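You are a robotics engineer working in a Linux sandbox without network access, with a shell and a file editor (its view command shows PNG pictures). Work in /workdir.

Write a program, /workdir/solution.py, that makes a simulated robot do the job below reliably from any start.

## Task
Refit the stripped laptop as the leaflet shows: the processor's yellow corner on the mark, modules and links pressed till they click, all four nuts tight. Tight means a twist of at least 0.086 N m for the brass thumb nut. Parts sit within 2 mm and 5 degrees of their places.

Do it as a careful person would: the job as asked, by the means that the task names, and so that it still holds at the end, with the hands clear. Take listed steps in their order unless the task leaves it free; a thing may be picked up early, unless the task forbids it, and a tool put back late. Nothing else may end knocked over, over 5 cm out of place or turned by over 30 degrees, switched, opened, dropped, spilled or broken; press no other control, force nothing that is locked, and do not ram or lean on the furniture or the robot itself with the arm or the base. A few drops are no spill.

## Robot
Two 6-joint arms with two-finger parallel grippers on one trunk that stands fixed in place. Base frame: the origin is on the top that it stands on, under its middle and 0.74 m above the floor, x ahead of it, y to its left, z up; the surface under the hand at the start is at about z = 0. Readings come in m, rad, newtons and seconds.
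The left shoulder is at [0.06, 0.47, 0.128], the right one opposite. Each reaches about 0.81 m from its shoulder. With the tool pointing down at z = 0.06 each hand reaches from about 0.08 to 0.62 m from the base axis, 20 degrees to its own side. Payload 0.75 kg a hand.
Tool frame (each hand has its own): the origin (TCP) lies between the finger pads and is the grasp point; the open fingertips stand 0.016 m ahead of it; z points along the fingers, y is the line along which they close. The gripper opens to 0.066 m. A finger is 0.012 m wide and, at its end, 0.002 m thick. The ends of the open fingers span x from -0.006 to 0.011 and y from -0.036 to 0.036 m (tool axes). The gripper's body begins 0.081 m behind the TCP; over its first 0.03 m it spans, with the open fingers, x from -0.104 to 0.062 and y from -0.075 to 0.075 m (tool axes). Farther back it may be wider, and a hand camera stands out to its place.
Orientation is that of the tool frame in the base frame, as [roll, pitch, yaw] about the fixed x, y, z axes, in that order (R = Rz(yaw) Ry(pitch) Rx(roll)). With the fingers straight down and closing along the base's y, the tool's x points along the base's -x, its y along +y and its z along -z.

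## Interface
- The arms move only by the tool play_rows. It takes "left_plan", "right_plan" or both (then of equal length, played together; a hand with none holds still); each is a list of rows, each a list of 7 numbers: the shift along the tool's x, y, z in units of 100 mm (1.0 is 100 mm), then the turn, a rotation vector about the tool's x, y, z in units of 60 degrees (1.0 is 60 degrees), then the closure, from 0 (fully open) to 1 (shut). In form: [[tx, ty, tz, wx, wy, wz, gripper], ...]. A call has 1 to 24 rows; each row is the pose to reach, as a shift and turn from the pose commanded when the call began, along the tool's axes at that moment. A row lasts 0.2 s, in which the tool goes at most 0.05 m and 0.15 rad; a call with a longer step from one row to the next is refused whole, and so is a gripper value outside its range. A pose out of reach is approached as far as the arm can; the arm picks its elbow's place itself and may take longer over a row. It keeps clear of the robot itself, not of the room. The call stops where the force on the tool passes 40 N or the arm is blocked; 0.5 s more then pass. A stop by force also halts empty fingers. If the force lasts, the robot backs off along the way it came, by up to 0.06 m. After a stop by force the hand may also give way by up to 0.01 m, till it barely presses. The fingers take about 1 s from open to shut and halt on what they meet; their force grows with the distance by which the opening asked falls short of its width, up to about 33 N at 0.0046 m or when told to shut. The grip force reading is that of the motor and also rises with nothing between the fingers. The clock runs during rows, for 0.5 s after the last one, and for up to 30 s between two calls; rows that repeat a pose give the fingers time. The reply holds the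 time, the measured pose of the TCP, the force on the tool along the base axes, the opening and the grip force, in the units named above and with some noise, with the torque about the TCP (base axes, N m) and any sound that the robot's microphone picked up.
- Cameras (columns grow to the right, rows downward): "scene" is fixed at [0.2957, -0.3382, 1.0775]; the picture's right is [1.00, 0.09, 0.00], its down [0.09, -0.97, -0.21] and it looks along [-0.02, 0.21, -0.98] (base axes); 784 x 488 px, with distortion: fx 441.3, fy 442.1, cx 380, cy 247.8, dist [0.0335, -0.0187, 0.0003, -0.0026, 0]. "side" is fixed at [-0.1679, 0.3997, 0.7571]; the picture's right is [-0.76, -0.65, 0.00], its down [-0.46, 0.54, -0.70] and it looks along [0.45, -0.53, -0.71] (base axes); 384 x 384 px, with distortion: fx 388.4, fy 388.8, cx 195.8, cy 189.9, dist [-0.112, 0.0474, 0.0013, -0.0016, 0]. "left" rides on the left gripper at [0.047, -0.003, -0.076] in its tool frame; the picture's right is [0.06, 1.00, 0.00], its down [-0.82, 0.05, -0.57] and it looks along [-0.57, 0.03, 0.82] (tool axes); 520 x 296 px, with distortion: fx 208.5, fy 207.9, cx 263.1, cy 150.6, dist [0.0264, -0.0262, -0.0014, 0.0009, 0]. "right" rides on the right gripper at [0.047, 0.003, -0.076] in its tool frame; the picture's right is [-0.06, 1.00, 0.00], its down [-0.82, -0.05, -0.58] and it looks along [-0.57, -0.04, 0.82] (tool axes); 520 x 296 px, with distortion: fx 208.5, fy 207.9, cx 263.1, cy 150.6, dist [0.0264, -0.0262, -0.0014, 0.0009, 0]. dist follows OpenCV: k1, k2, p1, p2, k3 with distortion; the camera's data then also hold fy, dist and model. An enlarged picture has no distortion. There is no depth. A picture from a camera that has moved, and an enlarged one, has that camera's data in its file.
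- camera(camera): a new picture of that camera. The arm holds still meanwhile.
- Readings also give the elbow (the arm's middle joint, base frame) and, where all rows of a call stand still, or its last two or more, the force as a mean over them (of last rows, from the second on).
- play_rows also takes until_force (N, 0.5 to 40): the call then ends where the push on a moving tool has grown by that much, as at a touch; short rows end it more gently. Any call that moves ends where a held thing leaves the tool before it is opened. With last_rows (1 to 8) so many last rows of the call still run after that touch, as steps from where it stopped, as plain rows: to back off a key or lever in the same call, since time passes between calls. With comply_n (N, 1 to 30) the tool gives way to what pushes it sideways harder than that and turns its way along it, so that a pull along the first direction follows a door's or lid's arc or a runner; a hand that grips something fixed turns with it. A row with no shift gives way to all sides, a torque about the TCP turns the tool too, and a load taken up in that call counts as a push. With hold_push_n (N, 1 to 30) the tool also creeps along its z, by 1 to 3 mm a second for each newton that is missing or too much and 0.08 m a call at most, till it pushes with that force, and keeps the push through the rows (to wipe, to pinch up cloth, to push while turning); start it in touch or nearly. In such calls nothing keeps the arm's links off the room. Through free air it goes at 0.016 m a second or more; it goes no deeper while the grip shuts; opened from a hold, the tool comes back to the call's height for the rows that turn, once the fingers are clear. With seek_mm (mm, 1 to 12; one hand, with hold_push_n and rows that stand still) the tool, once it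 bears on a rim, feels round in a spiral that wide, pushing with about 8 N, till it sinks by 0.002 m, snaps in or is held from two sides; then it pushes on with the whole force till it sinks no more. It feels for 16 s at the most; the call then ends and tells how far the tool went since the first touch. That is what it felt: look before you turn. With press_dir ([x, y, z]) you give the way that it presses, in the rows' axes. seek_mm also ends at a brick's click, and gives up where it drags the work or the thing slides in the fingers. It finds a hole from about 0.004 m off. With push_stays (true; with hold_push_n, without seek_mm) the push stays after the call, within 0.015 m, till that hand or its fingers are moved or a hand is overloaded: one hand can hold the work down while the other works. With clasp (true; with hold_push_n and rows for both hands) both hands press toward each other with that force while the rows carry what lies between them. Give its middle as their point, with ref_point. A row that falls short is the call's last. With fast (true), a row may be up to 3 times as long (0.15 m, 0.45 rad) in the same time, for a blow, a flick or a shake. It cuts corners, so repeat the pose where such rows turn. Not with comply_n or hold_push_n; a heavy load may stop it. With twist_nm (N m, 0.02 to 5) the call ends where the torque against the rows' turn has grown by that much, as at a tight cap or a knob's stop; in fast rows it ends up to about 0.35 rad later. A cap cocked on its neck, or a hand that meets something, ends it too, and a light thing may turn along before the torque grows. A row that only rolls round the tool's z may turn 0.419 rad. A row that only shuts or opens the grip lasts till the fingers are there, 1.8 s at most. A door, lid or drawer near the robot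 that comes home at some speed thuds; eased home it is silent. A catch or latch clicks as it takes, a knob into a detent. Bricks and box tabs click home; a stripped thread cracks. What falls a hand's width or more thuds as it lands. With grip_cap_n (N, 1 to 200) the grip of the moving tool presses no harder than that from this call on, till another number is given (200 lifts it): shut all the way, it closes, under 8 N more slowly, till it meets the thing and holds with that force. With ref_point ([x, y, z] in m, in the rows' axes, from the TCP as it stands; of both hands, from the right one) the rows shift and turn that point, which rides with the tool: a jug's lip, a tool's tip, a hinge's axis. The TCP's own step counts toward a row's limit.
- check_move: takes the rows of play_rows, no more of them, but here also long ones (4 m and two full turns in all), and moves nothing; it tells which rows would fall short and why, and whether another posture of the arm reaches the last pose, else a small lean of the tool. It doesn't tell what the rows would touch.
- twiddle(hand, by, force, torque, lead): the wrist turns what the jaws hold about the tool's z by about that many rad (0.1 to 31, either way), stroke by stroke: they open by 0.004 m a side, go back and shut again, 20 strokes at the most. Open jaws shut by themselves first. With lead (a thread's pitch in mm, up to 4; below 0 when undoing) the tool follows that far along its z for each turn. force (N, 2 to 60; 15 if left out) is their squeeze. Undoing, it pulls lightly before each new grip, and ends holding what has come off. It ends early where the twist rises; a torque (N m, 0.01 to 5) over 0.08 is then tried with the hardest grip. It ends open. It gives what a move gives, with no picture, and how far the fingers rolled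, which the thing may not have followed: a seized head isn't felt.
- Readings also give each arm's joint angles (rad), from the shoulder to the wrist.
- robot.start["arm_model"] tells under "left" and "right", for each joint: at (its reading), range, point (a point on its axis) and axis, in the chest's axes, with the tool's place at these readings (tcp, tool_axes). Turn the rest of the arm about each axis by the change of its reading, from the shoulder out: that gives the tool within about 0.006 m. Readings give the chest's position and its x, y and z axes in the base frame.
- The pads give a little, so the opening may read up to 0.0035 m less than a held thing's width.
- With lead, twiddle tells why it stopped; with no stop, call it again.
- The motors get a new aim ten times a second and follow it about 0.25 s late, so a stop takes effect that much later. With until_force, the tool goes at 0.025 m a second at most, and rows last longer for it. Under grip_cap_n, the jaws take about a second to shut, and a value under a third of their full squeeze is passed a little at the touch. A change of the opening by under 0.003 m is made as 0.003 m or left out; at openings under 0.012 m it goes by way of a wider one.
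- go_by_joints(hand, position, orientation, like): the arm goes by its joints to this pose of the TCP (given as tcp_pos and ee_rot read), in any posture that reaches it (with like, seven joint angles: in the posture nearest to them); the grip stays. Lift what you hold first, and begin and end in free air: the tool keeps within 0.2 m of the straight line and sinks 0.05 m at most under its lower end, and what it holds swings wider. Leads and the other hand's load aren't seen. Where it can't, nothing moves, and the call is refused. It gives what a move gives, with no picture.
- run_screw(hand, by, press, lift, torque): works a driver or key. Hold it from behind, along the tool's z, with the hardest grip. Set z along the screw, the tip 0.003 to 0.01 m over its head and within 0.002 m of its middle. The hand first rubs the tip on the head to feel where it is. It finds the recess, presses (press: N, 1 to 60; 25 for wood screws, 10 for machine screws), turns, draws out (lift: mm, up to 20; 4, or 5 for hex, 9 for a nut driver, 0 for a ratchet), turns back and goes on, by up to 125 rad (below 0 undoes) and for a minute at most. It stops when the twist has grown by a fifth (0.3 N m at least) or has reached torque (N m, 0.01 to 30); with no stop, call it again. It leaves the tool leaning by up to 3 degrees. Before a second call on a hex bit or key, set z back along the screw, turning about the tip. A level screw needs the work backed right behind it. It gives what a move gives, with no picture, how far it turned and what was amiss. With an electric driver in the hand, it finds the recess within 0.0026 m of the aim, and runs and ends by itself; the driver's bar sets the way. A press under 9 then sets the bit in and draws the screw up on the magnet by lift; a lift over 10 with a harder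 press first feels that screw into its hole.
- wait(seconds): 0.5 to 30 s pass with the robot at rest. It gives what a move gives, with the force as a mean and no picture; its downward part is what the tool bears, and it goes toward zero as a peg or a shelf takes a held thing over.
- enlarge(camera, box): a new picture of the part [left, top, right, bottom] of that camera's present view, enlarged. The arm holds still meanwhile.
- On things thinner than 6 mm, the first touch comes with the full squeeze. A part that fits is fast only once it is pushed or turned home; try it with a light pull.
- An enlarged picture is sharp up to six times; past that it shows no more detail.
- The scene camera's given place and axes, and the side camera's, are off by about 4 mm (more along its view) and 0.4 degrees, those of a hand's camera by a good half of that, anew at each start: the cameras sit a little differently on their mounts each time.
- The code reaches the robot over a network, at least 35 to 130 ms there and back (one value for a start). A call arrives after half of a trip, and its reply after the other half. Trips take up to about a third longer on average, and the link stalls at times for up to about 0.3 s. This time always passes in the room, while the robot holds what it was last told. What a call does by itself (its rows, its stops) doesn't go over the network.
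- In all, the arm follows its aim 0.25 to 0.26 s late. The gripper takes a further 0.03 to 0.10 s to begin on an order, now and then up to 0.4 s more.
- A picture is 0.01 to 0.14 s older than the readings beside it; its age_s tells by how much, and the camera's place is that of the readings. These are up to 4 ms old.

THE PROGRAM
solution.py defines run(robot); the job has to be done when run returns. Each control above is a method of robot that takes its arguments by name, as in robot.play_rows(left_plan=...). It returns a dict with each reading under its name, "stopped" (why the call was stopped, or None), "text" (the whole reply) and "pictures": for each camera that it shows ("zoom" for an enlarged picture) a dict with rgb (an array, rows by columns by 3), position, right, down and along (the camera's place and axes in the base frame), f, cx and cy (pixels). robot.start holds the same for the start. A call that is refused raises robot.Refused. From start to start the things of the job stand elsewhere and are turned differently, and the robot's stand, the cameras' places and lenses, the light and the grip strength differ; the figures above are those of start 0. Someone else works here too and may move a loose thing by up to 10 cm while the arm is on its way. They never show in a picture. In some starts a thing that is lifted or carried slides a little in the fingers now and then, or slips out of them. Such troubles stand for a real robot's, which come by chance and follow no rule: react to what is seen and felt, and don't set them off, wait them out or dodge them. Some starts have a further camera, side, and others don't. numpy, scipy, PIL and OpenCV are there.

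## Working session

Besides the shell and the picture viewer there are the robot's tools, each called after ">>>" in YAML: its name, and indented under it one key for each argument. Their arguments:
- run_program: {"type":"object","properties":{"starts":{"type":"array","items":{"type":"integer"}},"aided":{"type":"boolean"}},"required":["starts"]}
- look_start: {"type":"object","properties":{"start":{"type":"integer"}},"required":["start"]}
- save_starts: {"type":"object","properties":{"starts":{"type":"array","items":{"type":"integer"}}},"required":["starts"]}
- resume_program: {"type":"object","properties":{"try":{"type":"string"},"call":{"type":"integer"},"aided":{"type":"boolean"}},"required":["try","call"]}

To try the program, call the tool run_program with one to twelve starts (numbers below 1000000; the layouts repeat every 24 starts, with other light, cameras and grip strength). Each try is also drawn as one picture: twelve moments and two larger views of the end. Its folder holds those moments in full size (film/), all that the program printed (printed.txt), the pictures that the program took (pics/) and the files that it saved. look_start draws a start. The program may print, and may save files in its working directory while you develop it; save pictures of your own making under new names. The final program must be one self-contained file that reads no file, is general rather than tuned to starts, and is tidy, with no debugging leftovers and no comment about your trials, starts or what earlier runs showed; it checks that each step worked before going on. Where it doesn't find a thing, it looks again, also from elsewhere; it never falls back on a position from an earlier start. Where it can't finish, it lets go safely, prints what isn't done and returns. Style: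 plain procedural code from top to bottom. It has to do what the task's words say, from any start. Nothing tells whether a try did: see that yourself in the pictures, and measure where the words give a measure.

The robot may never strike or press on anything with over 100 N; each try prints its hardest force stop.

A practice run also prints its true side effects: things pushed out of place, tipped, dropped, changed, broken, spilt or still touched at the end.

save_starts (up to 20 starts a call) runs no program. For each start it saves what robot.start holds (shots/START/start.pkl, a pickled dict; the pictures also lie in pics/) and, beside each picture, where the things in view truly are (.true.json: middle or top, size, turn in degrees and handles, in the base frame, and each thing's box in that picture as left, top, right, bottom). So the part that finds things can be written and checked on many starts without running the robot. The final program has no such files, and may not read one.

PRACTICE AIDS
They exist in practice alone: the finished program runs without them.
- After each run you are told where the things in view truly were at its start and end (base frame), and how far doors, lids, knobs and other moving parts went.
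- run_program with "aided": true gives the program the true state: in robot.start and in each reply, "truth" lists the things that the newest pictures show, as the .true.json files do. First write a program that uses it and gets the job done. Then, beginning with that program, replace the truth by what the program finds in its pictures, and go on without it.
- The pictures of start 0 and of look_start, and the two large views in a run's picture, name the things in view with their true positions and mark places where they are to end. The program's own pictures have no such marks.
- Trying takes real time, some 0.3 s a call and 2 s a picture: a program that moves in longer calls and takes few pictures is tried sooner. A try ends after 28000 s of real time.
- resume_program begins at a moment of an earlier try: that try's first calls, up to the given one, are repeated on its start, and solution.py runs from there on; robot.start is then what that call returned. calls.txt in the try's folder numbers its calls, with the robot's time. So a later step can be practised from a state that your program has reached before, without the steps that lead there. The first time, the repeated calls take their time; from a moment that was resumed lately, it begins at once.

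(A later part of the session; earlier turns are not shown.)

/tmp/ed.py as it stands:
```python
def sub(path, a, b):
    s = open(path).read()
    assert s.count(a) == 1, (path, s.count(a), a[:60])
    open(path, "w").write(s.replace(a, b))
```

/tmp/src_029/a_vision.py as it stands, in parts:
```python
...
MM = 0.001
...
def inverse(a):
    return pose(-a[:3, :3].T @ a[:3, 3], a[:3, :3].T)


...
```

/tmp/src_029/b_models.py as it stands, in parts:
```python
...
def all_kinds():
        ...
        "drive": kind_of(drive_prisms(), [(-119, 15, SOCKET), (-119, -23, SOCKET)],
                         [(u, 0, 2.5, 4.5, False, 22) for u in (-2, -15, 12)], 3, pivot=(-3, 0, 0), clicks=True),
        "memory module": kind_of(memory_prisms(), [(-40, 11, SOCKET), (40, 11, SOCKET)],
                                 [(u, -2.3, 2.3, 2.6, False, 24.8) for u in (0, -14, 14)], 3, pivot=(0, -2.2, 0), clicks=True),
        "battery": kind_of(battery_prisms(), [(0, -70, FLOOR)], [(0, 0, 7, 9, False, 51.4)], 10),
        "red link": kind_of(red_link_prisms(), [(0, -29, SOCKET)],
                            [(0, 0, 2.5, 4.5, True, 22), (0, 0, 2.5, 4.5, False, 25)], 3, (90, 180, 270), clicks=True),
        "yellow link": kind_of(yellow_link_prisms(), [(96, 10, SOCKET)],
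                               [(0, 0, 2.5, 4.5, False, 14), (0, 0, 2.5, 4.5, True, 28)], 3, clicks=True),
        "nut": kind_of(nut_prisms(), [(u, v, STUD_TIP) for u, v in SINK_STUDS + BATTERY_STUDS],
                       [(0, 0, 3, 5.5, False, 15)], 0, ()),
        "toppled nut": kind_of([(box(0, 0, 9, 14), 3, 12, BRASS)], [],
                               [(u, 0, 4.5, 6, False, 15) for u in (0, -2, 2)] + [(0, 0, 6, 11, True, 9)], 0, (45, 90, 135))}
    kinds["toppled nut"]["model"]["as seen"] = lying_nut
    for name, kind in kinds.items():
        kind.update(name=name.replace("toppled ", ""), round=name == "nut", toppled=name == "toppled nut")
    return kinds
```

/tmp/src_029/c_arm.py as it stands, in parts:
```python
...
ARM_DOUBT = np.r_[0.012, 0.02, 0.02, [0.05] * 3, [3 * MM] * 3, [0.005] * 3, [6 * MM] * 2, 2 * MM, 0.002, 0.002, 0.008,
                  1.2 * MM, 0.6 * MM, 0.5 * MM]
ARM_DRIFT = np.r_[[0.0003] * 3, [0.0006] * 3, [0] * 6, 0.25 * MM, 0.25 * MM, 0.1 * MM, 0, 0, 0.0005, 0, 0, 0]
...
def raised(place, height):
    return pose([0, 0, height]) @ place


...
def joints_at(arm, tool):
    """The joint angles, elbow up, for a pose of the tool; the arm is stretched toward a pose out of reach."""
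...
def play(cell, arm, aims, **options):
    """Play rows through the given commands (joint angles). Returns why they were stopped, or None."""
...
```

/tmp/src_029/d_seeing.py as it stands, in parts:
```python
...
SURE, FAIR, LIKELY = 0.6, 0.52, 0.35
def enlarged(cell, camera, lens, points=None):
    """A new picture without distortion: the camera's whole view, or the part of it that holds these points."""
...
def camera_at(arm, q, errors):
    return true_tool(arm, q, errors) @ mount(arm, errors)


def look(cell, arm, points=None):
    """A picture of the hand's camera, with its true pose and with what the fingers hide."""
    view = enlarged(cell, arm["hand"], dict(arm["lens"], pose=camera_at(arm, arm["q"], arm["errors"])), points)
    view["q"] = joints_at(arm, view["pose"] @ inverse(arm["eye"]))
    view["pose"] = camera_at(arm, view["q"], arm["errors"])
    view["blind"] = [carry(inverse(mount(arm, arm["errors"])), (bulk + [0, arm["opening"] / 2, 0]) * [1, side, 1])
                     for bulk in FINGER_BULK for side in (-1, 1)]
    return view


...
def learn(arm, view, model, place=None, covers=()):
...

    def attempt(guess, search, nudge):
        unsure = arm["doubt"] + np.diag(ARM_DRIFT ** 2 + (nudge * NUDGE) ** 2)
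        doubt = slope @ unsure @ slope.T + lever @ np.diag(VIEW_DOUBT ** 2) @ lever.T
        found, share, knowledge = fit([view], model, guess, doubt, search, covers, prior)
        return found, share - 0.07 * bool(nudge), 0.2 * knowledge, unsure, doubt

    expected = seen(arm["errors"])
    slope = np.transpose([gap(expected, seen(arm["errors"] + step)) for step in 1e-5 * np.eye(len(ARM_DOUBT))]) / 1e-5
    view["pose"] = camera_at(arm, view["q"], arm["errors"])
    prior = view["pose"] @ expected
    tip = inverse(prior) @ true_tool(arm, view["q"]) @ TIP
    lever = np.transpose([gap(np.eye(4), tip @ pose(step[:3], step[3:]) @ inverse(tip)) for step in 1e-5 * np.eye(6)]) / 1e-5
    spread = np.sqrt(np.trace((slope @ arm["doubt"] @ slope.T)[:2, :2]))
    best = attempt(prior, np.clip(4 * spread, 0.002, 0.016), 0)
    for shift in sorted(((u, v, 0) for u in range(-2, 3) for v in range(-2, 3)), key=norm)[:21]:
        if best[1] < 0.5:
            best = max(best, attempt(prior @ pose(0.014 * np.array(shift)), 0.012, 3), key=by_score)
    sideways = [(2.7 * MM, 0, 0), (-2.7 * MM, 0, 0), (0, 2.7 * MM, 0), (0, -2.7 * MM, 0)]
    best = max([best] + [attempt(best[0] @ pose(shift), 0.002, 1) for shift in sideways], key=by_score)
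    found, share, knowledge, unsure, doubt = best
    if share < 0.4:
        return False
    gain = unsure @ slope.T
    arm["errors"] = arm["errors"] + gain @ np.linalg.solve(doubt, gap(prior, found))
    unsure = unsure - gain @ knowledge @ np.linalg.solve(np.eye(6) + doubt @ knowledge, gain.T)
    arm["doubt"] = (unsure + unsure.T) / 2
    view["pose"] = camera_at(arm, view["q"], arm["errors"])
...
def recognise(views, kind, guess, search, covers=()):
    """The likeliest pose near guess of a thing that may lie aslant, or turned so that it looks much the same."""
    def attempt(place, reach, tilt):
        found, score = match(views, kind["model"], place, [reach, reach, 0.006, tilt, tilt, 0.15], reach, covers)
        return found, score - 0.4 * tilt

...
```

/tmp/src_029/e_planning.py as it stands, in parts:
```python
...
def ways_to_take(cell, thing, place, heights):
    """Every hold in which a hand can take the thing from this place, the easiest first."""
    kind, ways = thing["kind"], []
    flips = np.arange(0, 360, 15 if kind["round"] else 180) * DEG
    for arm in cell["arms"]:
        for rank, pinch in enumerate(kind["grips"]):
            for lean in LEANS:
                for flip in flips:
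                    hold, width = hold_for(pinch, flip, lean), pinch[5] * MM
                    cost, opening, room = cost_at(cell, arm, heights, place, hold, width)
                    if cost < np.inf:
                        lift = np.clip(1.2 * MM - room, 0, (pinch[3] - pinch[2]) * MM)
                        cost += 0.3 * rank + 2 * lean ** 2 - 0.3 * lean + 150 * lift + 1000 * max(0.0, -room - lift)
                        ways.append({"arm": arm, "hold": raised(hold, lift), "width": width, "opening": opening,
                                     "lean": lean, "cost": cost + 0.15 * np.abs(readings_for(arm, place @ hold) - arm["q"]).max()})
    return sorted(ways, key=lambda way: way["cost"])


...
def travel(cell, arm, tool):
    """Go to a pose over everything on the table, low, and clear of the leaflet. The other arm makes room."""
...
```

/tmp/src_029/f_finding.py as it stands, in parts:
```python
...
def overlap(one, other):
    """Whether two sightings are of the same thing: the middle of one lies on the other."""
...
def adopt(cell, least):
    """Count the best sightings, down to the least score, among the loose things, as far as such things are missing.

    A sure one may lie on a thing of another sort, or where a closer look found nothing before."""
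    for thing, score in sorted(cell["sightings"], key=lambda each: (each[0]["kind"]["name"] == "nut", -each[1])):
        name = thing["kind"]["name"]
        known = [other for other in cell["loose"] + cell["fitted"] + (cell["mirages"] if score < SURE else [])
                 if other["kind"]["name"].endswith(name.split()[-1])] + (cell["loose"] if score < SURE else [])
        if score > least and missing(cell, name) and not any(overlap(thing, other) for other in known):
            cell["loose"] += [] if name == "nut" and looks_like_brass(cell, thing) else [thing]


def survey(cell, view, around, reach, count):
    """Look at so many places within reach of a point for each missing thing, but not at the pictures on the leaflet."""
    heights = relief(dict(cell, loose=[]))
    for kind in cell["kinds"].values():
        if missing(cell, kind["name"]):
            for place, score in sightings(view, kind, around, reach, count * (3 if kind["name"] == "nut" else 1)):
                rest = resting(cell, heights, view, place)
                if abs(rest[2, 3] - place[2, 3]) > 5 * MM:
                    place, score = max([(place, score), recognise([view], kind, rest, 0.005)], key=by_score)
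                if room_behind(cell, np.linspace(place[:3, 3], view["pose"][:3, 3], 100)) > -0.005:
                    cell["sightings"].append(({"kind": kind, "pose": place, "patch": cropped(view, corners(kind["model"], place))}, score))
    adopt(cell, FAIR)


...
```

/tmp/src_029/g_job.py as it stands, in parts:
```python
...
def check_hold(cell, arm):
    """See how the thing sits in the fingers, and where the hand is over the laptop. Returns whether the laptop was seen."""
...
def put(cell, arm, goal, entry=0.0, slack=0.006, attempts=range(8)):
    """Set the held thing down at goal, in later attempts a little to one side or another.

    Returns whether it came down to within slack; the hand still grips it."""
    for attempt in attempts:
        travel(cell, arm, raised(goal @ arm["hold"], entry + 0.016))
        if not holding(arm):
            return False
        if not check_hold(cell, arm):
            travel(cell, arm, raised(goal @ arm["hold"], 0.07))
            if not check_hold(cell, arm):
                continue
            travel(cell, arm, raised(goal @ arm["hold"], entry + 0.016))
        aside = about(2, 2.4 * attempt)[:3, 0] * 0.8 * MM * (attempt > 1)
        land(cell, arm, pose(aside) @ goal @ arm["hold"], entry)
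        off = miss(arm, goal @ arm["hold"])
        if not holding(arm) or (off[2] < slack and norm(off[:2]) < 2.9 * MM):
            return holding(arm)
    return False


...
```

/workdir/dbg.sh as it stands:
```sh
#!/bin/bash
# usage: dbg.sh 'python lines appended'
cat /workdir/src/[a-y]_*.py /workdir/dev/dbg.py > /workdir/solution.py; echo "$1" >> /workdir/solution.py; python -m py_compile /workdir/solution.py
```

View /tmp/a.jpg

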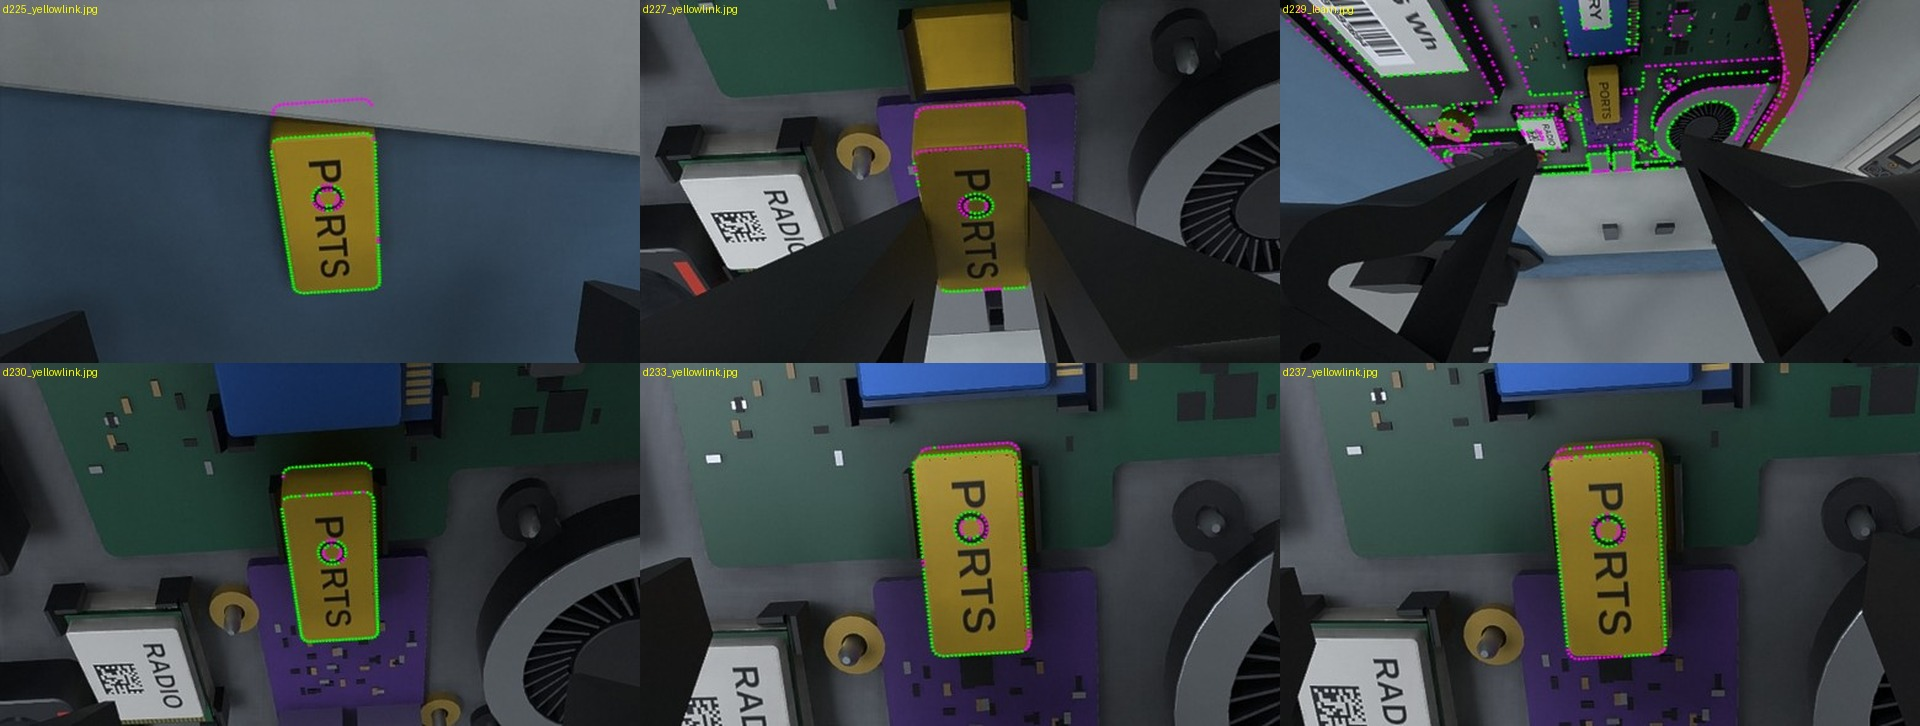

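```bash
cd /workdir && cat > /tmp/e1.py <<'EOF'
import sys; sys.path.insert(0, "/tmp")
from ed import sub
sub("src/d_seeing.py", '''    view = enlarged(cell, arm["hand"], dict(arm["lens"], pose=camera_at(arm, arm["q"], arm["errors"])), points)
    view["q"] = joints_at(arm, view["pose"] @ inverse(arm["eye"]))
    view["pose"] = camera_at(arm, view["q"], arm["errors"])
''', '''    play(cell, arm, [arm["q"] + arm["lead"]])
    eye = camera_at(arm, arm["q"], arm["errors"])
    view = dict(enlarged(cell, arm["hand"], dict(arm["lens"], pose=eye), points), pose=eye, q=arm["q"])
''')
sub("src/c_arm.py", "1.2 * MM, 0.6 * MM, 0.5 * MM]", "0.4 * MM, 0.3 * MM, 0.4 * MM]")
sub("src/d_seeing.py", '''    def attempt(guess, search, nudge):
''', '''    def attempt(guess, search, nudge=0, handicap=0.0):
''')
sub("src/d_seeing.py", "share - 0.07 * bool(nudge),", "share - handicap,")
sub("src/d_seeing.py", "0.002, 0.016), 0)", "0.002, 0.016))")
sub("src/d_seeing.py", "0.012, 3), key", "0.012, 3, 0.07), key")
sub("src/d_seeing.py", "0.002, 1) for shift", "0.002, 1, 0.15) for shift")
sub("src/g_job.py", '''        if not check_hold(cell, arm):
            travel(cell, arm, raised(goal @ arm["hold"], 0.07))''', '''        if not check_hold(cell, arm) or attempt % 3 == 2:
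            travel(cell, arm, raised(goal @ arm["hold"], 0.07))''')
EOF
python /tmp/e1.py; grep -l "left the tool" runs/*/log.txt | while read f; do echo "== $f"; grep -n -B6 "left the tool" $f | grep -v -E "opening|steer|lower" | cut -c1-200 | tail -5; done 2>/dev/null | head -120
```

```text
== runs/022_start14/log.txt
412- 511    501    travel None off [-1.   1.1 -1.1] rot [-0.3  0.1 -0.1] F [0.1 0.  3.3]
413- 512    501    match redlink [412.4 -66.1 6.8 h56.2 t0.5] s0.62 d [0.1 0.2 0. ][-0.5  0.   0.1] d042_redlink
417- 520    510   take -> True
418: 521    513       REPLY play_rows stopped in row 4 (right hand): the held thing left the tool; the commanded pose is now the measured one {'stopped in row 4 (right hand)': 'the held thing left the
419: 521    513    travel stopped in row 4 (right hand): the held thing left the tool; the commanded pose is now the measured one off [  40.7 -296.     9.3] rot [  6.3  -2.2 -33.3] F [-0.7  0.2 -0.6]
== runs/023_start22/log.txt
154- 133    189  EXP undone nut [ 2.3 -0.  -2.1] F [0.2 1.5 3.2] tw -0.04 lead [ -3.   -4.3  -2.8  -2.7   5.2 -13.7] q6 0.93 open 13.6
155- 134    190  roll -0.9166666666666665 None q6 -0.911 twist -0.01 tip [-101.9  -74.5   36.6] lead [  2.3  -5.8  -3.3   0.5 -15.9  -5.3] F [-3.5  5.1  8.8] 12.2
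156- 134    190  EXP undone nut [-0.9 -4.7 -2.8] F [-3.5  5.1  8.8] tw -0.01 lead [  2.3  -5.8  -3.3   0.5 -15.9  -5.3] q6 -0.91 open 12.2
157: 135    192    REPLY play_rows stopped in row 5 (left hand): the held thing left the tool; the commanded pose is now the measured one {'stopped in row 5 (left hand)': 'the held thing left the tool
158: 135    192  roll -2.75 stopped in row 5 (left hand): the held thing left the tool;  q6 -2.448 twist -0.02 tip [-94.3 -79.1  36.5] lead [0. 0. 0. 0. 0. 0.] F [-0.8  0.2  0.3] 0.0
== runs/024_start3/log.txt
652-1091   1486    match drive [352.1 176.4 12.8 h-1.0 t13.2] s0.44 d [-1.5 -0.2 -0.2][ 0.2  0.4 -0.3] d155_drive
657-1108   1503   take -> True
658:1109   1506       REPLY play_rows stopped in row 9 (right hand): the held thing left the tool; the commanded pose is now the measured one {'stopped in row 9 (right hand)': 'the held thing left the
659:1109   1506    travel stopped in row 9 (right hand): the held thing left the tool; the commanded pose is now the measured one off [ 132.1 -144.2   12.8] rot [ 4.   4.5 -0.7] F [ 1.2  1.1 -0.1]
== runs/025_start2/log.txt
255- 330    404    travel None off [-1.8  0.7 -0.7] rot [-0.3 -0.2 -0.3] F [-0.3  1.1  1.6]
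256- 331    404    match heatsink [-0.0 146.9 8.3 h0.0 t0.2] s0.73 d [-0.1  0.   0.1][-0.1 -0.1  0. ] d078_heatsink
261: 343    417      REPLY play_rows stopped in row 5 (right hand): the held thing left the tool; the commanded pose is now the measured one {'stopped in row 5 (right hand)': 'the held thing left the 
== runs/027_start28/log.txt
--
610- 981   1261    grip -> True
611- 982   1262   take -> True
612: 983   1265      REPLY play_rows stopped in row 6 (right hand): the held thing left the tool; the commanded pose is now the measured one {'stopped in row 6 (right hand)': 'the held thing left the 
613: 983   1265    travel stopped in row 6 (right hand): the held thing left the tool; the commanded pose is now the measured one off [ 159.4 -266.7   16.3] rot [-0.  -4.6 -0.3] F [-0.6 -0.1 -0.6]
== runs/027_start31/log.txt
322- 489    477    grip -> True
323- 490    479   take -> True
324: 491    482      REPLY play_rows stopped in row 8 (right hand): the held thing left the tool; the commanded pose is now the measured one {'stopped in row 8 (right hand)': 'the held thing left the 
325: 491    482    travel stopped in row 8 (right hand): the held thing left the tool; the commanded pose is now the measured one off [-1.7  0.6  9.6] rot [-0.1  0.1 -0.4] F [-1.6 -1.1 -0.5]
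== runs/027_start32/log.txt
1146:1934   2279      REPLY play_rows stopped in row 1 (right hand): the held thing left the tool; the commanded pose is now the measured one {'stopped in row 1 (right hand)': 'the held thing left the
--
1350-2283   2608    match memorymodule [-40.2 11.0 28.1 h-0.2 t4.3] s0.78 d [ 0.1  0.1 -0. ][-0.2 -0.1  0. ] d371_memorymodule
1355-2292   2618    grip -> True
1356:2293   2620     REPLY play_rows stopped in row 6 (right hand): the held thing left the tool; the commanded pose is now the measured one {'stopped in row 6 (right hand)': 'the held thing left the 
== runs/027_start35/log.txt
876-1386   1668   take -> True
877-1389   1678     travel None off [-0.5 -1.5  0.8] rot [-0.  -0.2 -0.3] F [-0.1  1.7 -1.7]
878-1390   1678     learn right True share 0.71 tip moved [ 0.1 -0.2  0.1][-0.  0. -0.] d201_learn
879-1391   1678     match nut [103.6 -70.1 53.5 h-18.1 t0.6] s0.59 d [-0.8  0.4 -0.3][-0.3 -0.  -0. ] d202_nut
881:1401   1687       REPLY play_rows stopped in row 1 (right hand): the held thing left the tool; the commanded pose is now the measured one {'stopped in row 1 (right hand)': 'the held thing left the
== runs/027_start39/log.txt
313- 443    490    match heatsink [-0.2 146.3 7.3 h-0.0 t0.7] s0.72 d [-0.5 -0.6 -1.1][-0.4 -0.4  0.1] d095_heatsink
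318- 456    503    grip -> True
319: 457    505     REPLY play_rows stopped in row 5 (right hand): the held thing left the tool; the commanded pose is now the measured one {'stopped in row 5 (right hand)': 'the held thing left the t
== runs/027_start46/log.txt
1214-1964   2158    travel None off [-0.1 -0.5 -3.9] rot [-0.3  0.4 -0.2] F [-0.7  0.6 -6. ]
1215-1965   2158    learn right True share 0.69 tip moved [-0.1 -0.1 -0.1][ 0. -0. -0.] d319_learn
1216-1966   2158    match battery [-1.6 -70.6 43.5 h0.4 t0.4] s-0.16 d [-0.1 -0.3 -0.1][ 0.1 -0.5  0.4] d320_battery
1217-1966   2158    match battery [-0.9 -73.5 46.5 h2.2 t5.9] s-0.04 d [ 0.6 -3.2  2.9][ 5.4 -2.3  2.2] d321_battery
1218:1967   2160      REPLY play_rows stopped in row 1 (right hand): the held thing left the tool; the commanded pose is now the measured one {'stopped in row 1 (right hand)': 'the held thing left the
== runs/029_start47/log.txt
1230-2050   2356    grip -> True
1231-2051   2357   take -> True
1232:2052   2360      REPLY play_rows stopped in row 5 (left hand): the held thing left the tool; the commanded pose is now the measured one {'stopped in row 5 (left hand)': 'the held thing left the t
1233:2052   2360    travel stopped in row 5 (left hand): the held thing left the tool; the commanded pose is now the measured one off [189.9 315.1  22. ] rot [-23.7   4.1 -78.4] F [ 1.5 -1.2  0.8]
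== runs/029_start48/log.txt
698-1212   1528    grip -> True
699-1213   1530   take -> True
700:1214   1534      REPLY play_rows stopped in row 15 (left hand): the held thing left the tool; the commanded pose is now the measured one {'stopped in row 15 (left hand)': 'the held thing left the 
701:1214   1534    travel stopped in row 15 (left hand): the held thing left the tool; the commanded pose is now the measured one off [24.7 72.1 21.7] rot [-5.9 -8.  33.5] F [ 0.5 -1.1  0.3]
== runs/029_start70/log.txt
692-1092   1397    grip -> True
693-1093   1399   take -> True
694:1094   1402      REPLY play_rows stopped in row 8 (left hand): the held thing left the tool; the commanded pose is now the measured one {'stopped in row 8 (left hand)': 'the held thing left the to
695:1094   1402    travel stopped in row 8 (left hand): the held thing left the tool; the commanded pose is now the measured one off [ 0.7 -0.3 11.7] rot [0.2 0.1 0.4] F [-1.1  1.7 -1.4]
```

```bash
cd /workdir && cat > /tmp/e2.py <<'EOF'
import sys; sys.path.insert(0, "/tmp")
from ed import sub
sub("src/f_finding.py", '''    A sure one may lie on a thing of another sort, or where a closer look found nothing before."""
    for thing, score in sorted(cell["sightings"], key=lambda each: (each[0]["kind"]["name"] == "nut", -each[1])):
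        name = thing["kind"]["name"]
        known = [other for other in cell["loose"] + cell["fitted"] + (cell["mirages"] if score < SURE else [])
                 if other["kind"]["name"].endswith(name.split()[-1])] + (cell["loose"] if score < SURE else [])
''', '''    Each try that came to nothing at its place counts against one. Only a sure one may lie on a thing of another sort."""
    rated = [(thing, score - 0.2 * sum(other["kind"]["name"] == thing["kind"]["name"] and overlap(thing, other)
                                       for other in cell["mirages"])) for thing, score in cell["sightings"]]
    for thing, score in sorted(rated, key=lambda each: (each[0]["kind"]["name"] == "nut", -each[1])):
        name = thing["kind"]["name"]
        known = [other for other in cell["loose"] + cell["fitted"]
                 if other["kind"]["name"].endswith(name.split()[-1])] + (cell["loose"] if score < SURE else [])
''')
sub("src/f_finding.py", '''                if abs(rest[2, 3] - place[2, 3]) > 5 * MM:
                    place, score = max([(place, score), recognise([view], kind, rest, 0.005)], key=by_score)
''', '''                if abs(rest[2, 3] - place[2, 3]) > 5 * MM:
                    found = [(place, score), recognise([view], kind, rest, 0.005)]
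                    place, score = max([(at, rating - 0.2 * (at[2, 3] < rest[2, 3] - 6 * MM)) for at, rating in found], key=by_score)
''')
sub("src/e_planning.py", '''    kind, ways = thing["kind"], []
    flips''', '''    kind, misses, ways = thing["kind"], thing.get("misses", 0), []
    flips''')
sub("src/e_planning.py", '''"""Every hold in which a hand can take the thing from this place, the easiest first."""''',
 '''"""Every hold in which a hand can take the thing from this place, the easiest first: after a miss, another and higher one."""''')
sub("src/e_planning.py", '''                        lift = np.clip(1.2 * MM - room, 0, (pinch[3] - pinch[2]) * MM)
                        cost += 0.3 * rank + 2 * lean ** 2 - 0.3 * lean + 150 * lift + 1000 * max(0.0, -room - lift)
''', '''                        lift = np.clip((1.2 + 2 * misses) * MM - room, 0, (pinch[3] - pinch[2]) * MM)
                        cost += 0.3 * ((rank - misses) % len(kind["grips"])) + 2 * lean ** 2 - 0.3 * lean
                        cost += 150 * lift + 1000 * max(0.0, -room - lift)
''')
sub("src/b_models.py", '''[(0, 0, 2.5, 4.5, False, 14), (0, 0, 2.5, 4.5, True, 28)], 3, clicks=True)''',
 '''[(u, 0, 2.5, 4.5, False, 14) for u in (0, 7)] + [(0, 0, 2.5, 4.5, True, 28)], 3, clicks=True)''')
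EOF
python /tmp/e2.py; cat dev/t53.py
```

```text
exec(open("/workdir/dev/t21.py").read().split("if __name__")[0])
for r in sys.argv[1:]:
    cell=cellof(r,sorted(int(f.split("cell")[1][:-4]) for f in glob.glob(rundir(r)+"/cell*.pkl"))[0])
    n=int(sorted(glob.glob(rundir(r)+"/d*survey.pkl"))[0].split("/d")[-1][:3]); v=ld(r,n)["view"]
    st=int(r.split(":")[1])%24; ref=mkcell(st)
    cell["kinds"]=K; cell["loose"]=[]; cell["mirages"]=[]; cell["fitted"]=[]
    cell["sightings"]=[]
    t=time.time(); survey(cell,v,carry(cell["laptop"], [0, 0.015, 0.009]), (0.32, 0.53),4); SC={t['pose'].tobytes():s for t,s in cell['sightings']}; out=[f'{time.time()-t:.0f}s']
    for t in cell["loose"]:
        L=inverse(cell["laptop"])@t["pose"]; d=min([norm((inverse(ref["laptop"])@o["pose"]-L)[:2,3]) for o in ref["loose"] if o["kind"]["name"]==t["kind"]["name"]]+[9])
        out.append(("T" if t["kind"]["toppled"] else "")+t["kind"]["name"][:4]+f"{SC[t['pose'].tobytes()]:.2f}"+(f"!!({L[0,3]/MM:.0f},{L[1,3]/MM:.0f})" if d>0.02 and not t['kind']['round'] else ""))
    print(r,len(out)-1,*out,flush=True)
    print("     others:",*[("T" if t["kind"]["toppled"] else "")+t["kind"]["name"][:5]+f"{s:.2f}@"+next((o["kind"]["name"][:5] for o in cell["loose"] if overlap(t,o)),str((gap(cell["laptop"],t["pose"])[:2]/MM).round())) for t,s in sorted(cell["sightings"],key=by_score)[::-1] if s>0.35 and t['kind']['name']=='nut' and not looks_like_brass(cell,t) and not any(t is o for o in cell["loose"])],flush=True)
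```

```bash
cd /workdir && timeout 500 python dev/t53.py 29:44 29:41 29:70 2>&1 | cut -c1-400; ./dbg.sh 'ORDER[:] = ORDER[:3]'
```

```text
29:44 18 45s memo0.90 memo0.81 driv0.81 driv0.79 blue0.78 fan0.76 red 0.76 batt0.74 heat0.73 proc0.72 fan0.72 radi0.70 yell0.68 port0.66 nut0.63 nut0.60 nut0.60 nut0.56
     others:
29:41 18 48s radi0.84 fan0.81 batt0.80 driv0.77 fan0.76 driv0.73 heat0.72 red 0.72 port0.72 blue0.69 proc0.68 memo0.68 memo0.68 yell0.65 nut0.77 nut0.75 nut0.68 Tnut0.55!!(209,-127)
     others:
29:70 17 43s memo0.91 memo0.84 batt0.84 driv0.83 blue0.83 driv0.81 fan0.80 fan0.76 radi0.74 yell0.74 proc0.74 port0.70 heat0.67 nut0.73 nut0.72 nut0.66 Tnut0.57!!(198,-126)
     others:
```

>>> run_program:
  starts: [48,57]
  aided: true

```text
start 48: the program ran to its end; ended at 337 s after 282 calls; force stops 0; side effects: none; picture: runs/030_start48/film.png
truly, at the start (base frame, m): blower fan middle [0.394, 0.091, 0.014], turned -90.0 degrees; blue marked speaker middle [0.165, 0.108, 0.01], turned 143.0 degrees; blower fan middle [0.395, -0.373, 0.014], turned -90.0 degrees; red marked speaker middle [0.266, -0.375, 0.014], turned 93.0 degrees; processor middle [0.381, -0.456, 0.017], turned -90.0 degrees; copper heat sink middle [0.464, -0.141, 0.017], turned -90.0 degrees; purple port board middle [0.306, -0.455, 0.02], turned -90.0 degrees; flat battery middle [0.537, 0.234, 0.013], turned -19.0 degrees; memory module middle [0.393, 0.189, 0.018], turned -90.0 degrees; solid state drive middle [0.473, -0.381, 0.019], turned -90.0 degrees; memory module middle [0.331, 0.189, 0.018], turned -90.0 degrees; solid state drive middle [0.473, -0.496, 0.019], turned -90.0 degrees; radio card middle [0.269, 0.189, 0.018], turned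 -90.0 degrees; yellow link middle [0.192, -0.507, 0.012], turned -85.0 degrees; red link middle [0.315, -0.319, 0.012], turned -92.0 degrees; brass thumb nut middle [0.09, 0.049, 0.005], turned 67.0 degrees
truly, at the end (base frame, m): blower fan middle [0.373, -0.021, 0.023], turned -90.0 degrees; blue marked speaker middle [0.233, -0.008, 0.023], turned -90.0 degrees; blower fan middle [0.395, -0.373, 0.014], turned -90.0 degrees; red marked speaker middle [0.233, -0.274, 0.023], turned -90.0 degrees; processor middle [0.381, -0.456, 0.017], turned -90.0 degrees; copper heat sink middle [0.464, -0.141, 0.017], turned -90.0 degrees; purple port board middle [0.306, -0.455, 0.02], turned -90.0 degrees; flat battery middle [0.537, 0.234, 0.013], turned -19.0 degrees; memory module middle [0.393, 0.189, 0.018], turned -90.0 degrees; solid state drive middle [0.473, -0.381, 0.019], turned -90.0 degrees; memory module middle [0.331, 0.189, 0.018], turned -90.0 degrees; solid state drive middle [0.473, -0.496, 0.019], turned -90.0 degrees; radio card middle [0.269, 0.189, 0.018], turned -90.0 degrees; yellow link middle [0.192, -0.507, 0.012], turned -85.0 degrees; red link middle [0.315, -0.319, 0.012], turned -92.0 degrees; brass thumb nut middle [0.09, 0.049, 0.005], turned 67.0 degrees
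All parts are fitted.

start 57: the program ran to its end; ended at 318 s after 253 calls; force stops 0; side effects: none; picture: runs/030_start57/film.png
truly, at the start (base frame, m): blower fan middle [0.394, 0.191, 0.014], turned -90.0 degrees; blue marked speaker middle [0.093, 0.257, 0.006], turned 132.0 degrees; blower fan middle [0.373, -0.251, 0.014], turned 160.0 degrees; red marked speaker middle [0.099, -0.031, 0.006], turned 80.0 degrees; processor middle [0.381, -0.356, 0.017], turned -90.0 degrees; copper heat sink middle [0.464, -0.041, 0.017], turned -90.0 degrees; purple port board middle [0.306, -0.355, 0.02], turned -90.0 degrees; flat battery middle [0.531, 0.291, 0.013], turned 3.0 degrees; memory module middle [0.393, 0.289, 0.018], turned -90.0 degrees; solid state drive middle [0.473, -0.281, 0.019], turned -90.0 degrees; memory module middle [0.331, 0.289, 0.018], turned -90.0 degrees; solid state drive middle [0.473, -0.396, 0.019], turned -90.0 degrees; radio card middle [0.269, 0.289, 0.018], turned -90.0 degrees; yellow link middle [0.377, -0.45, 0.012], turned -21.0 degrees; red link middle [0.192, -0.399, 0.012], turned 36.0 degrees; brass thumb nut middle [0.178, 0.153, 0.007], turned 89.0 degrees
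truly, at the end (base frame, m): blower fan middle [0.373, 0.079, 0.023], turned -90.0 degrees; blue marked speaker middle [0.233, 0.092, 0.023], turned -90.0 degrees; blower fan middle [0.373, -0.251, 0.014], turned 160.0 degrees; red marked speaker middle [0.233, -0.174, 0.023], turned -90.0 degrees; processor middle [0.381, -0.356, 0.017], turned -90.0 degrees; copper heat sink middle [0.464, -0.041, 0.017], turned -90.0 degrees; purple port board middle [0.306, -0.355, 0.02], turned -90.0 degrees; flat battery middle [0.531, 0.291, 0.013], turned 3.0 degrees; memory module middle [0.393, 0.289, 0.018], turned -90.0 degrees; solid state drive middle [0.473, -0.281, 0.019], turned -90.0 degrees; memory module middle [0.331, 0.289, 0.018], turned -90.0 degrees; solid state drive middle [0.473, -0.396, 0.019], turned -90.0 degrees; radio card middle [0.269, 0.289, 0.018], turned -90.0 degrees; yellow link middle [0.377, -0.45, 0.012], turned -21.0 degrees; red link middle [0.192, -0.399, 0.012], turned 36.0 degrees; brass thumb nut middle [0.178, 0.153, 0.007], turned 89.0 degrees
All parts are fitted.
```

```bash
cd /workdir; python dev/s.py 30; for s in 48 57; do grep -E "calibrated|inspect|lower|learn" runs/030_start$s/log.txt | cut -c1-220 | tail -32; done
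```

```text
blue speaker 0
    030:48   OK  [-137.6 -75.7 17.2 h-0.1 t0.3]        102s n72    take 1/0 spotF 0 lower 4 push 0 F9
    030:57   OK  [-137.5 -75.8 17.6 h-0.0 t0.4]         82s n69    take 1/1 spotF 1 lower 2 push 0 F13
red speaker 0
    030:48   OK  [137.6 -76.0 17.4 h0.0 t0.5]           52s n178   take 1/0 spotF 0 lower 2 push 0 F9
    030:57   OK  [137.6 -75.8 17.9 h0.1 t0.7]           62s n140   take 1/0 spotF 0 lower 2 push 0 F8
fan 0
    030:48   OK  [-119.4 66.3 17.0 h-0.1 t0.3]          55s n225   take 1/0 spotF 0 lower 2 push 0 F9
    030:57   OK  [-119.6 66.2 17.1 h0.1 t0.3]           52s n200   take 1/0 spotF 0 lower 2 push 0 F8
  60    106   learn right True share 0.85 tip moved [-0.8  0.5  0. ][-0.1 -0.1  0.1] d021_learn
  64    110   learn right True share 0.93 tip moved [ 0.1 -0.  -0. ][-0.   0.  -0.1] d022_learn
  68    113   learn right True share 0.86 tip moved [ 0.5  0.  -0.2][-0.1  0.  -0.1] d023_learn
  72    118   learn right True share 0.90 tip moved [ 0.3  0.3 -0.3][-0.1 -0.1  0.1] d024_learn
  72    118   learn right True share 0.88 tip moved [-0.  0.  0.][-0. -0.  0.] d025_learn
  72    118   learn right True share 0.77 tip moved [ 0.5 -0.4 -0.4][-0.5 -0.1  0.1] d026_learn
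  72    118   learn right True share 0.83 tip moved [-0.8 -0.1  0.4][ 0.3  0.  -0.1] d027_learn
  72    118   learn right True share 0.84 tip moved [-0.4  0.1  0. ][-0.1 -0.1  0.1] d028_learn
  72    118   learn right True share 0.92 tip moved [ 0.1 -0.1  0.1][-0.   0.  -0.1] d029_learn
  72    118   learn right True share 0.86 tip moved [ 0.5 -0.  -0.2][-0.1 -0.  -0.1] d030_learn
  72    118   learn right True share 0.90 tip moved [ 0.2  0.3 -0.3][-0.1 -0.1  0.1] d031_learn
  72    118  calibrated True [-3.4  1.8 -3.3 19.4 -1.2 -5.7 -0.8 -1.8 -2.4  3.   2.5 -0.2  0.2 -4.4 -0.8 -1.8 -1.8 -1.4  1.3  0.  -0.2]
  95    148     lower 2 off [ 0.1  0.2 -0.2] rot [ 0.2 -0.2 -0.2] F [ 0.7 -1.9  1.7]
 101    158    learn left True share 0.80 tip moved [-0.  -0.1  0.2][-0.  0.  0.] d034_learn
 117    171    lower 3 off [ 0.3 -0.9  6.9] rot [0.2 0.2 0.2] F [-2.4  6.7  9.1]
 120    173    learn left True share 0.85 tip moved [-0.1 -0.1 -0.1][0. 0. 0.] d036_learn
 136    186    lower 3 off [ 0.2 -1.3  7.4] rot [-0.   0.3  0.1] F [-0.3  3.6  6.2]
 139    188    learn left True share 0.82 tip moved [-0.   0.  -0.1][-0.  0.  0.] d038_learn
 145    192    learn left True share 0.90 tip moved [ 0.1 -0.1 -0.2][-0.  0.  0.] d040_learn
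 170    213    lower 5 off [0.  0.5 0.6] rot [0.1 0.1 0. ] F [-0.7  1.9  5.3]
 176    219    learn left True share 0.83 tip moved [-0.2 -0.1 -0.1][-0. -0. -0.] d042_learn
 178    220   inspect -> [0.5 0.2 0.1 0.3]
 199    243     lower 1 off [-0.8  0.1 -0.6] rot [ 0.1 -0.  -0.1] F [0.9 0.9 1.2]
 205    254    learn right True share 0.82 tip moved [0.3 0.1 0.3][-0. -0.  0.] d047_learn
 217    264    lower 5 off [-0.2  0.4  0.5] rot [0.4 0.  0.1] F [-0.2 -0.7  8.9]
 223    270    learn right True share 0.78 tip moved [-0.1 -0.1 -0.1][-0. -0.  0.] d049_learn
 225    272   inspect -> [0.4 0.4 0.  0.5]
 251    303     lower 1 off [-0.   0.2 -0.3] rot [ 0.2 -0.1  0.1] F [ 0.  -0.1  1.6]
 257    309    learn left True share 0.62 tip moved [-0.5  0.4  0.1][ 0.  -0.1  0. ] d054_learn
 269    319    lower 6 off [ 0.3 -0.7  0.1] rot [0.  0.1 0.1] F [-2.7  1.6  9.2]
 275    325    learn left True share 0.61 tip moved [ 0.1 -0.2  0.2][0.1 0.  0. ] d056_learn
 277    327   inspect -> [ 0.6 -0.   0.1  0.3]
  40     73   learn left True share 0.86 tip moved [-0.  -0.2 -0.2][-0. -0. -0.] d017_learn
  40     73  calibrated True [ -8.3   3.6  -8.5  42.1  39.9 -42.9  -1.1   1.8   0.3  -2.3  -1.9  -2.5   8.2  -4.3   0.1  -0.9   3.  -10.5   1.4  -0.1  -0.1]
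  46     88   learn right True share 0.89 tip moved [-0. -0.  0.][ 0. -0.  0.] d018_learn
  48     90   learn right True share 0.70 tip moved [9.7 5.2 0.1][-1.7 -0.3  1. ] d019_learn
  52     93   learn right True share 0.75 tip moved [-0.1  0.3  0.6][-0.1 -0.1  0. ] d020_learn
  57    103   learn right True share 0.80 tip moved [-0.8 -0.1 -0. ][-0.2 -0.   0.2] d021_learn
  61    107   learn right True share 0.88 tip moved [ 0.2 -0.1  0.1][ 0.  -0.  -0.1] d022_learn
  65    110   learn right True share 0.79 tip moved [ 0.5  0.  -0.2][-0.1  0.  -0.1] d023_learn
  69    116   learn right True share 0.87 tip moved [ 0.5  0.2 -0.5][ 0.  -0.1 -0. ] d024_learn
  69    116   learn right True share 0.89 tip moved [ 0.  0. -0.][-0.  0.  0.] d025_learn
  69    116   learn right True share 0.72 tip moved [ 0.5 -0.2 -0.2][-0.2 -0.1 -0.1] d026_learn
  69    116   learn right True share 0.78 tip moved [-0.3 -0.2  0.4][-0.1 -0.1  0.1] d027_learn
  69    116   learn right True share 0.80 tip moved [-0.5 -0.3 -0. ][-0.1 -0.   0.2] d028_learn
  69    116   learn right True share 0.87 tip moved [0.1 0.1 0.1][ 0.1 -0.  -0.1] d029_learn
  69    116   learn right True share 0.78 tip moved [ 0.3 -0.1 -0.1][-0.1 -0.  -0.1] d030_learn
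  69    116   learn right True share 0.87 tip moved [ 0.3  0.4 -0.5][ 0.  -0.1  0. ] d031_learn
  69    116  calibrated True [-9.1 -1.   7.8  7.6 20.2  9.5  2.  -2.3 -3.9  2.3 -1.1 -4.2  7.  -4.3 -0.7 -2.5 -3.2  1.5  1.5 -0.1 -0.2]
 113    171     lower 1 off [ 0.  -0.1  0.3] rot [-0.   0.2 -0.2] F [ 1.4 -1.5  1.3]
 119    180    learn left True share 0.82 tip moved [-0.2  0.2  0. ][-0.1  0.   0. ] d038_learn
 132    191    lower 6 off [ 0.  -0.7  0.3] rot [-0.2  0.4 -0.2] F [-1.4  8.  12.7]
 138    197    learn left True share 0.86 tip moved [ 0.  -0.2 -0.1][-0.  0.  0.] d040_learn
 140    198   inspect -> [0.5 0.6 0.  0.4]
 163    222     lower 1 off [-0.3  0.3  0.7] rot [-0.   0.   0.2] F [-0.3  1.1  0.8]
 170    234    learn right True share 0.79 tip moved [-0.1  0.3  0.1][ 0. -0. -0.] d045_learn
 192    252    lower 5 off [0.2 0.5 0.9] rot [0.1 0.2 0.1] F [-1.4 -0.7  8.4]
 198    259    learn right True share 0.74 tip moved [ 0.2 -0.1 -0. ][-0.  0. -0.] d047_learn
 200    260   inspect -> [0.4 0.9 0.1 0.7]
 222    288     lower 1 off [-0.1  0.3 -0.4] rot [-0.1  0.1 -0.3] F [-1.7  1.5  1.3]
 228    294    learn left True share 0.70 tip moved [-0.1 -0.1 -0.1][-0. -0. -0.] d052_learn
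 241    304    lower 6 off [ 0.4 -0.  -0. ] rot [ 0.  -0.1  0. ] F [-2.7  1.8  8.5]
 247    310    learn left True share 0.78 tip moved [-0.  -0.1  0. ][-0. -0. -0.] d054_learn
 249    312   inspect -> [0.4 0.1 0.1 0.3]
```

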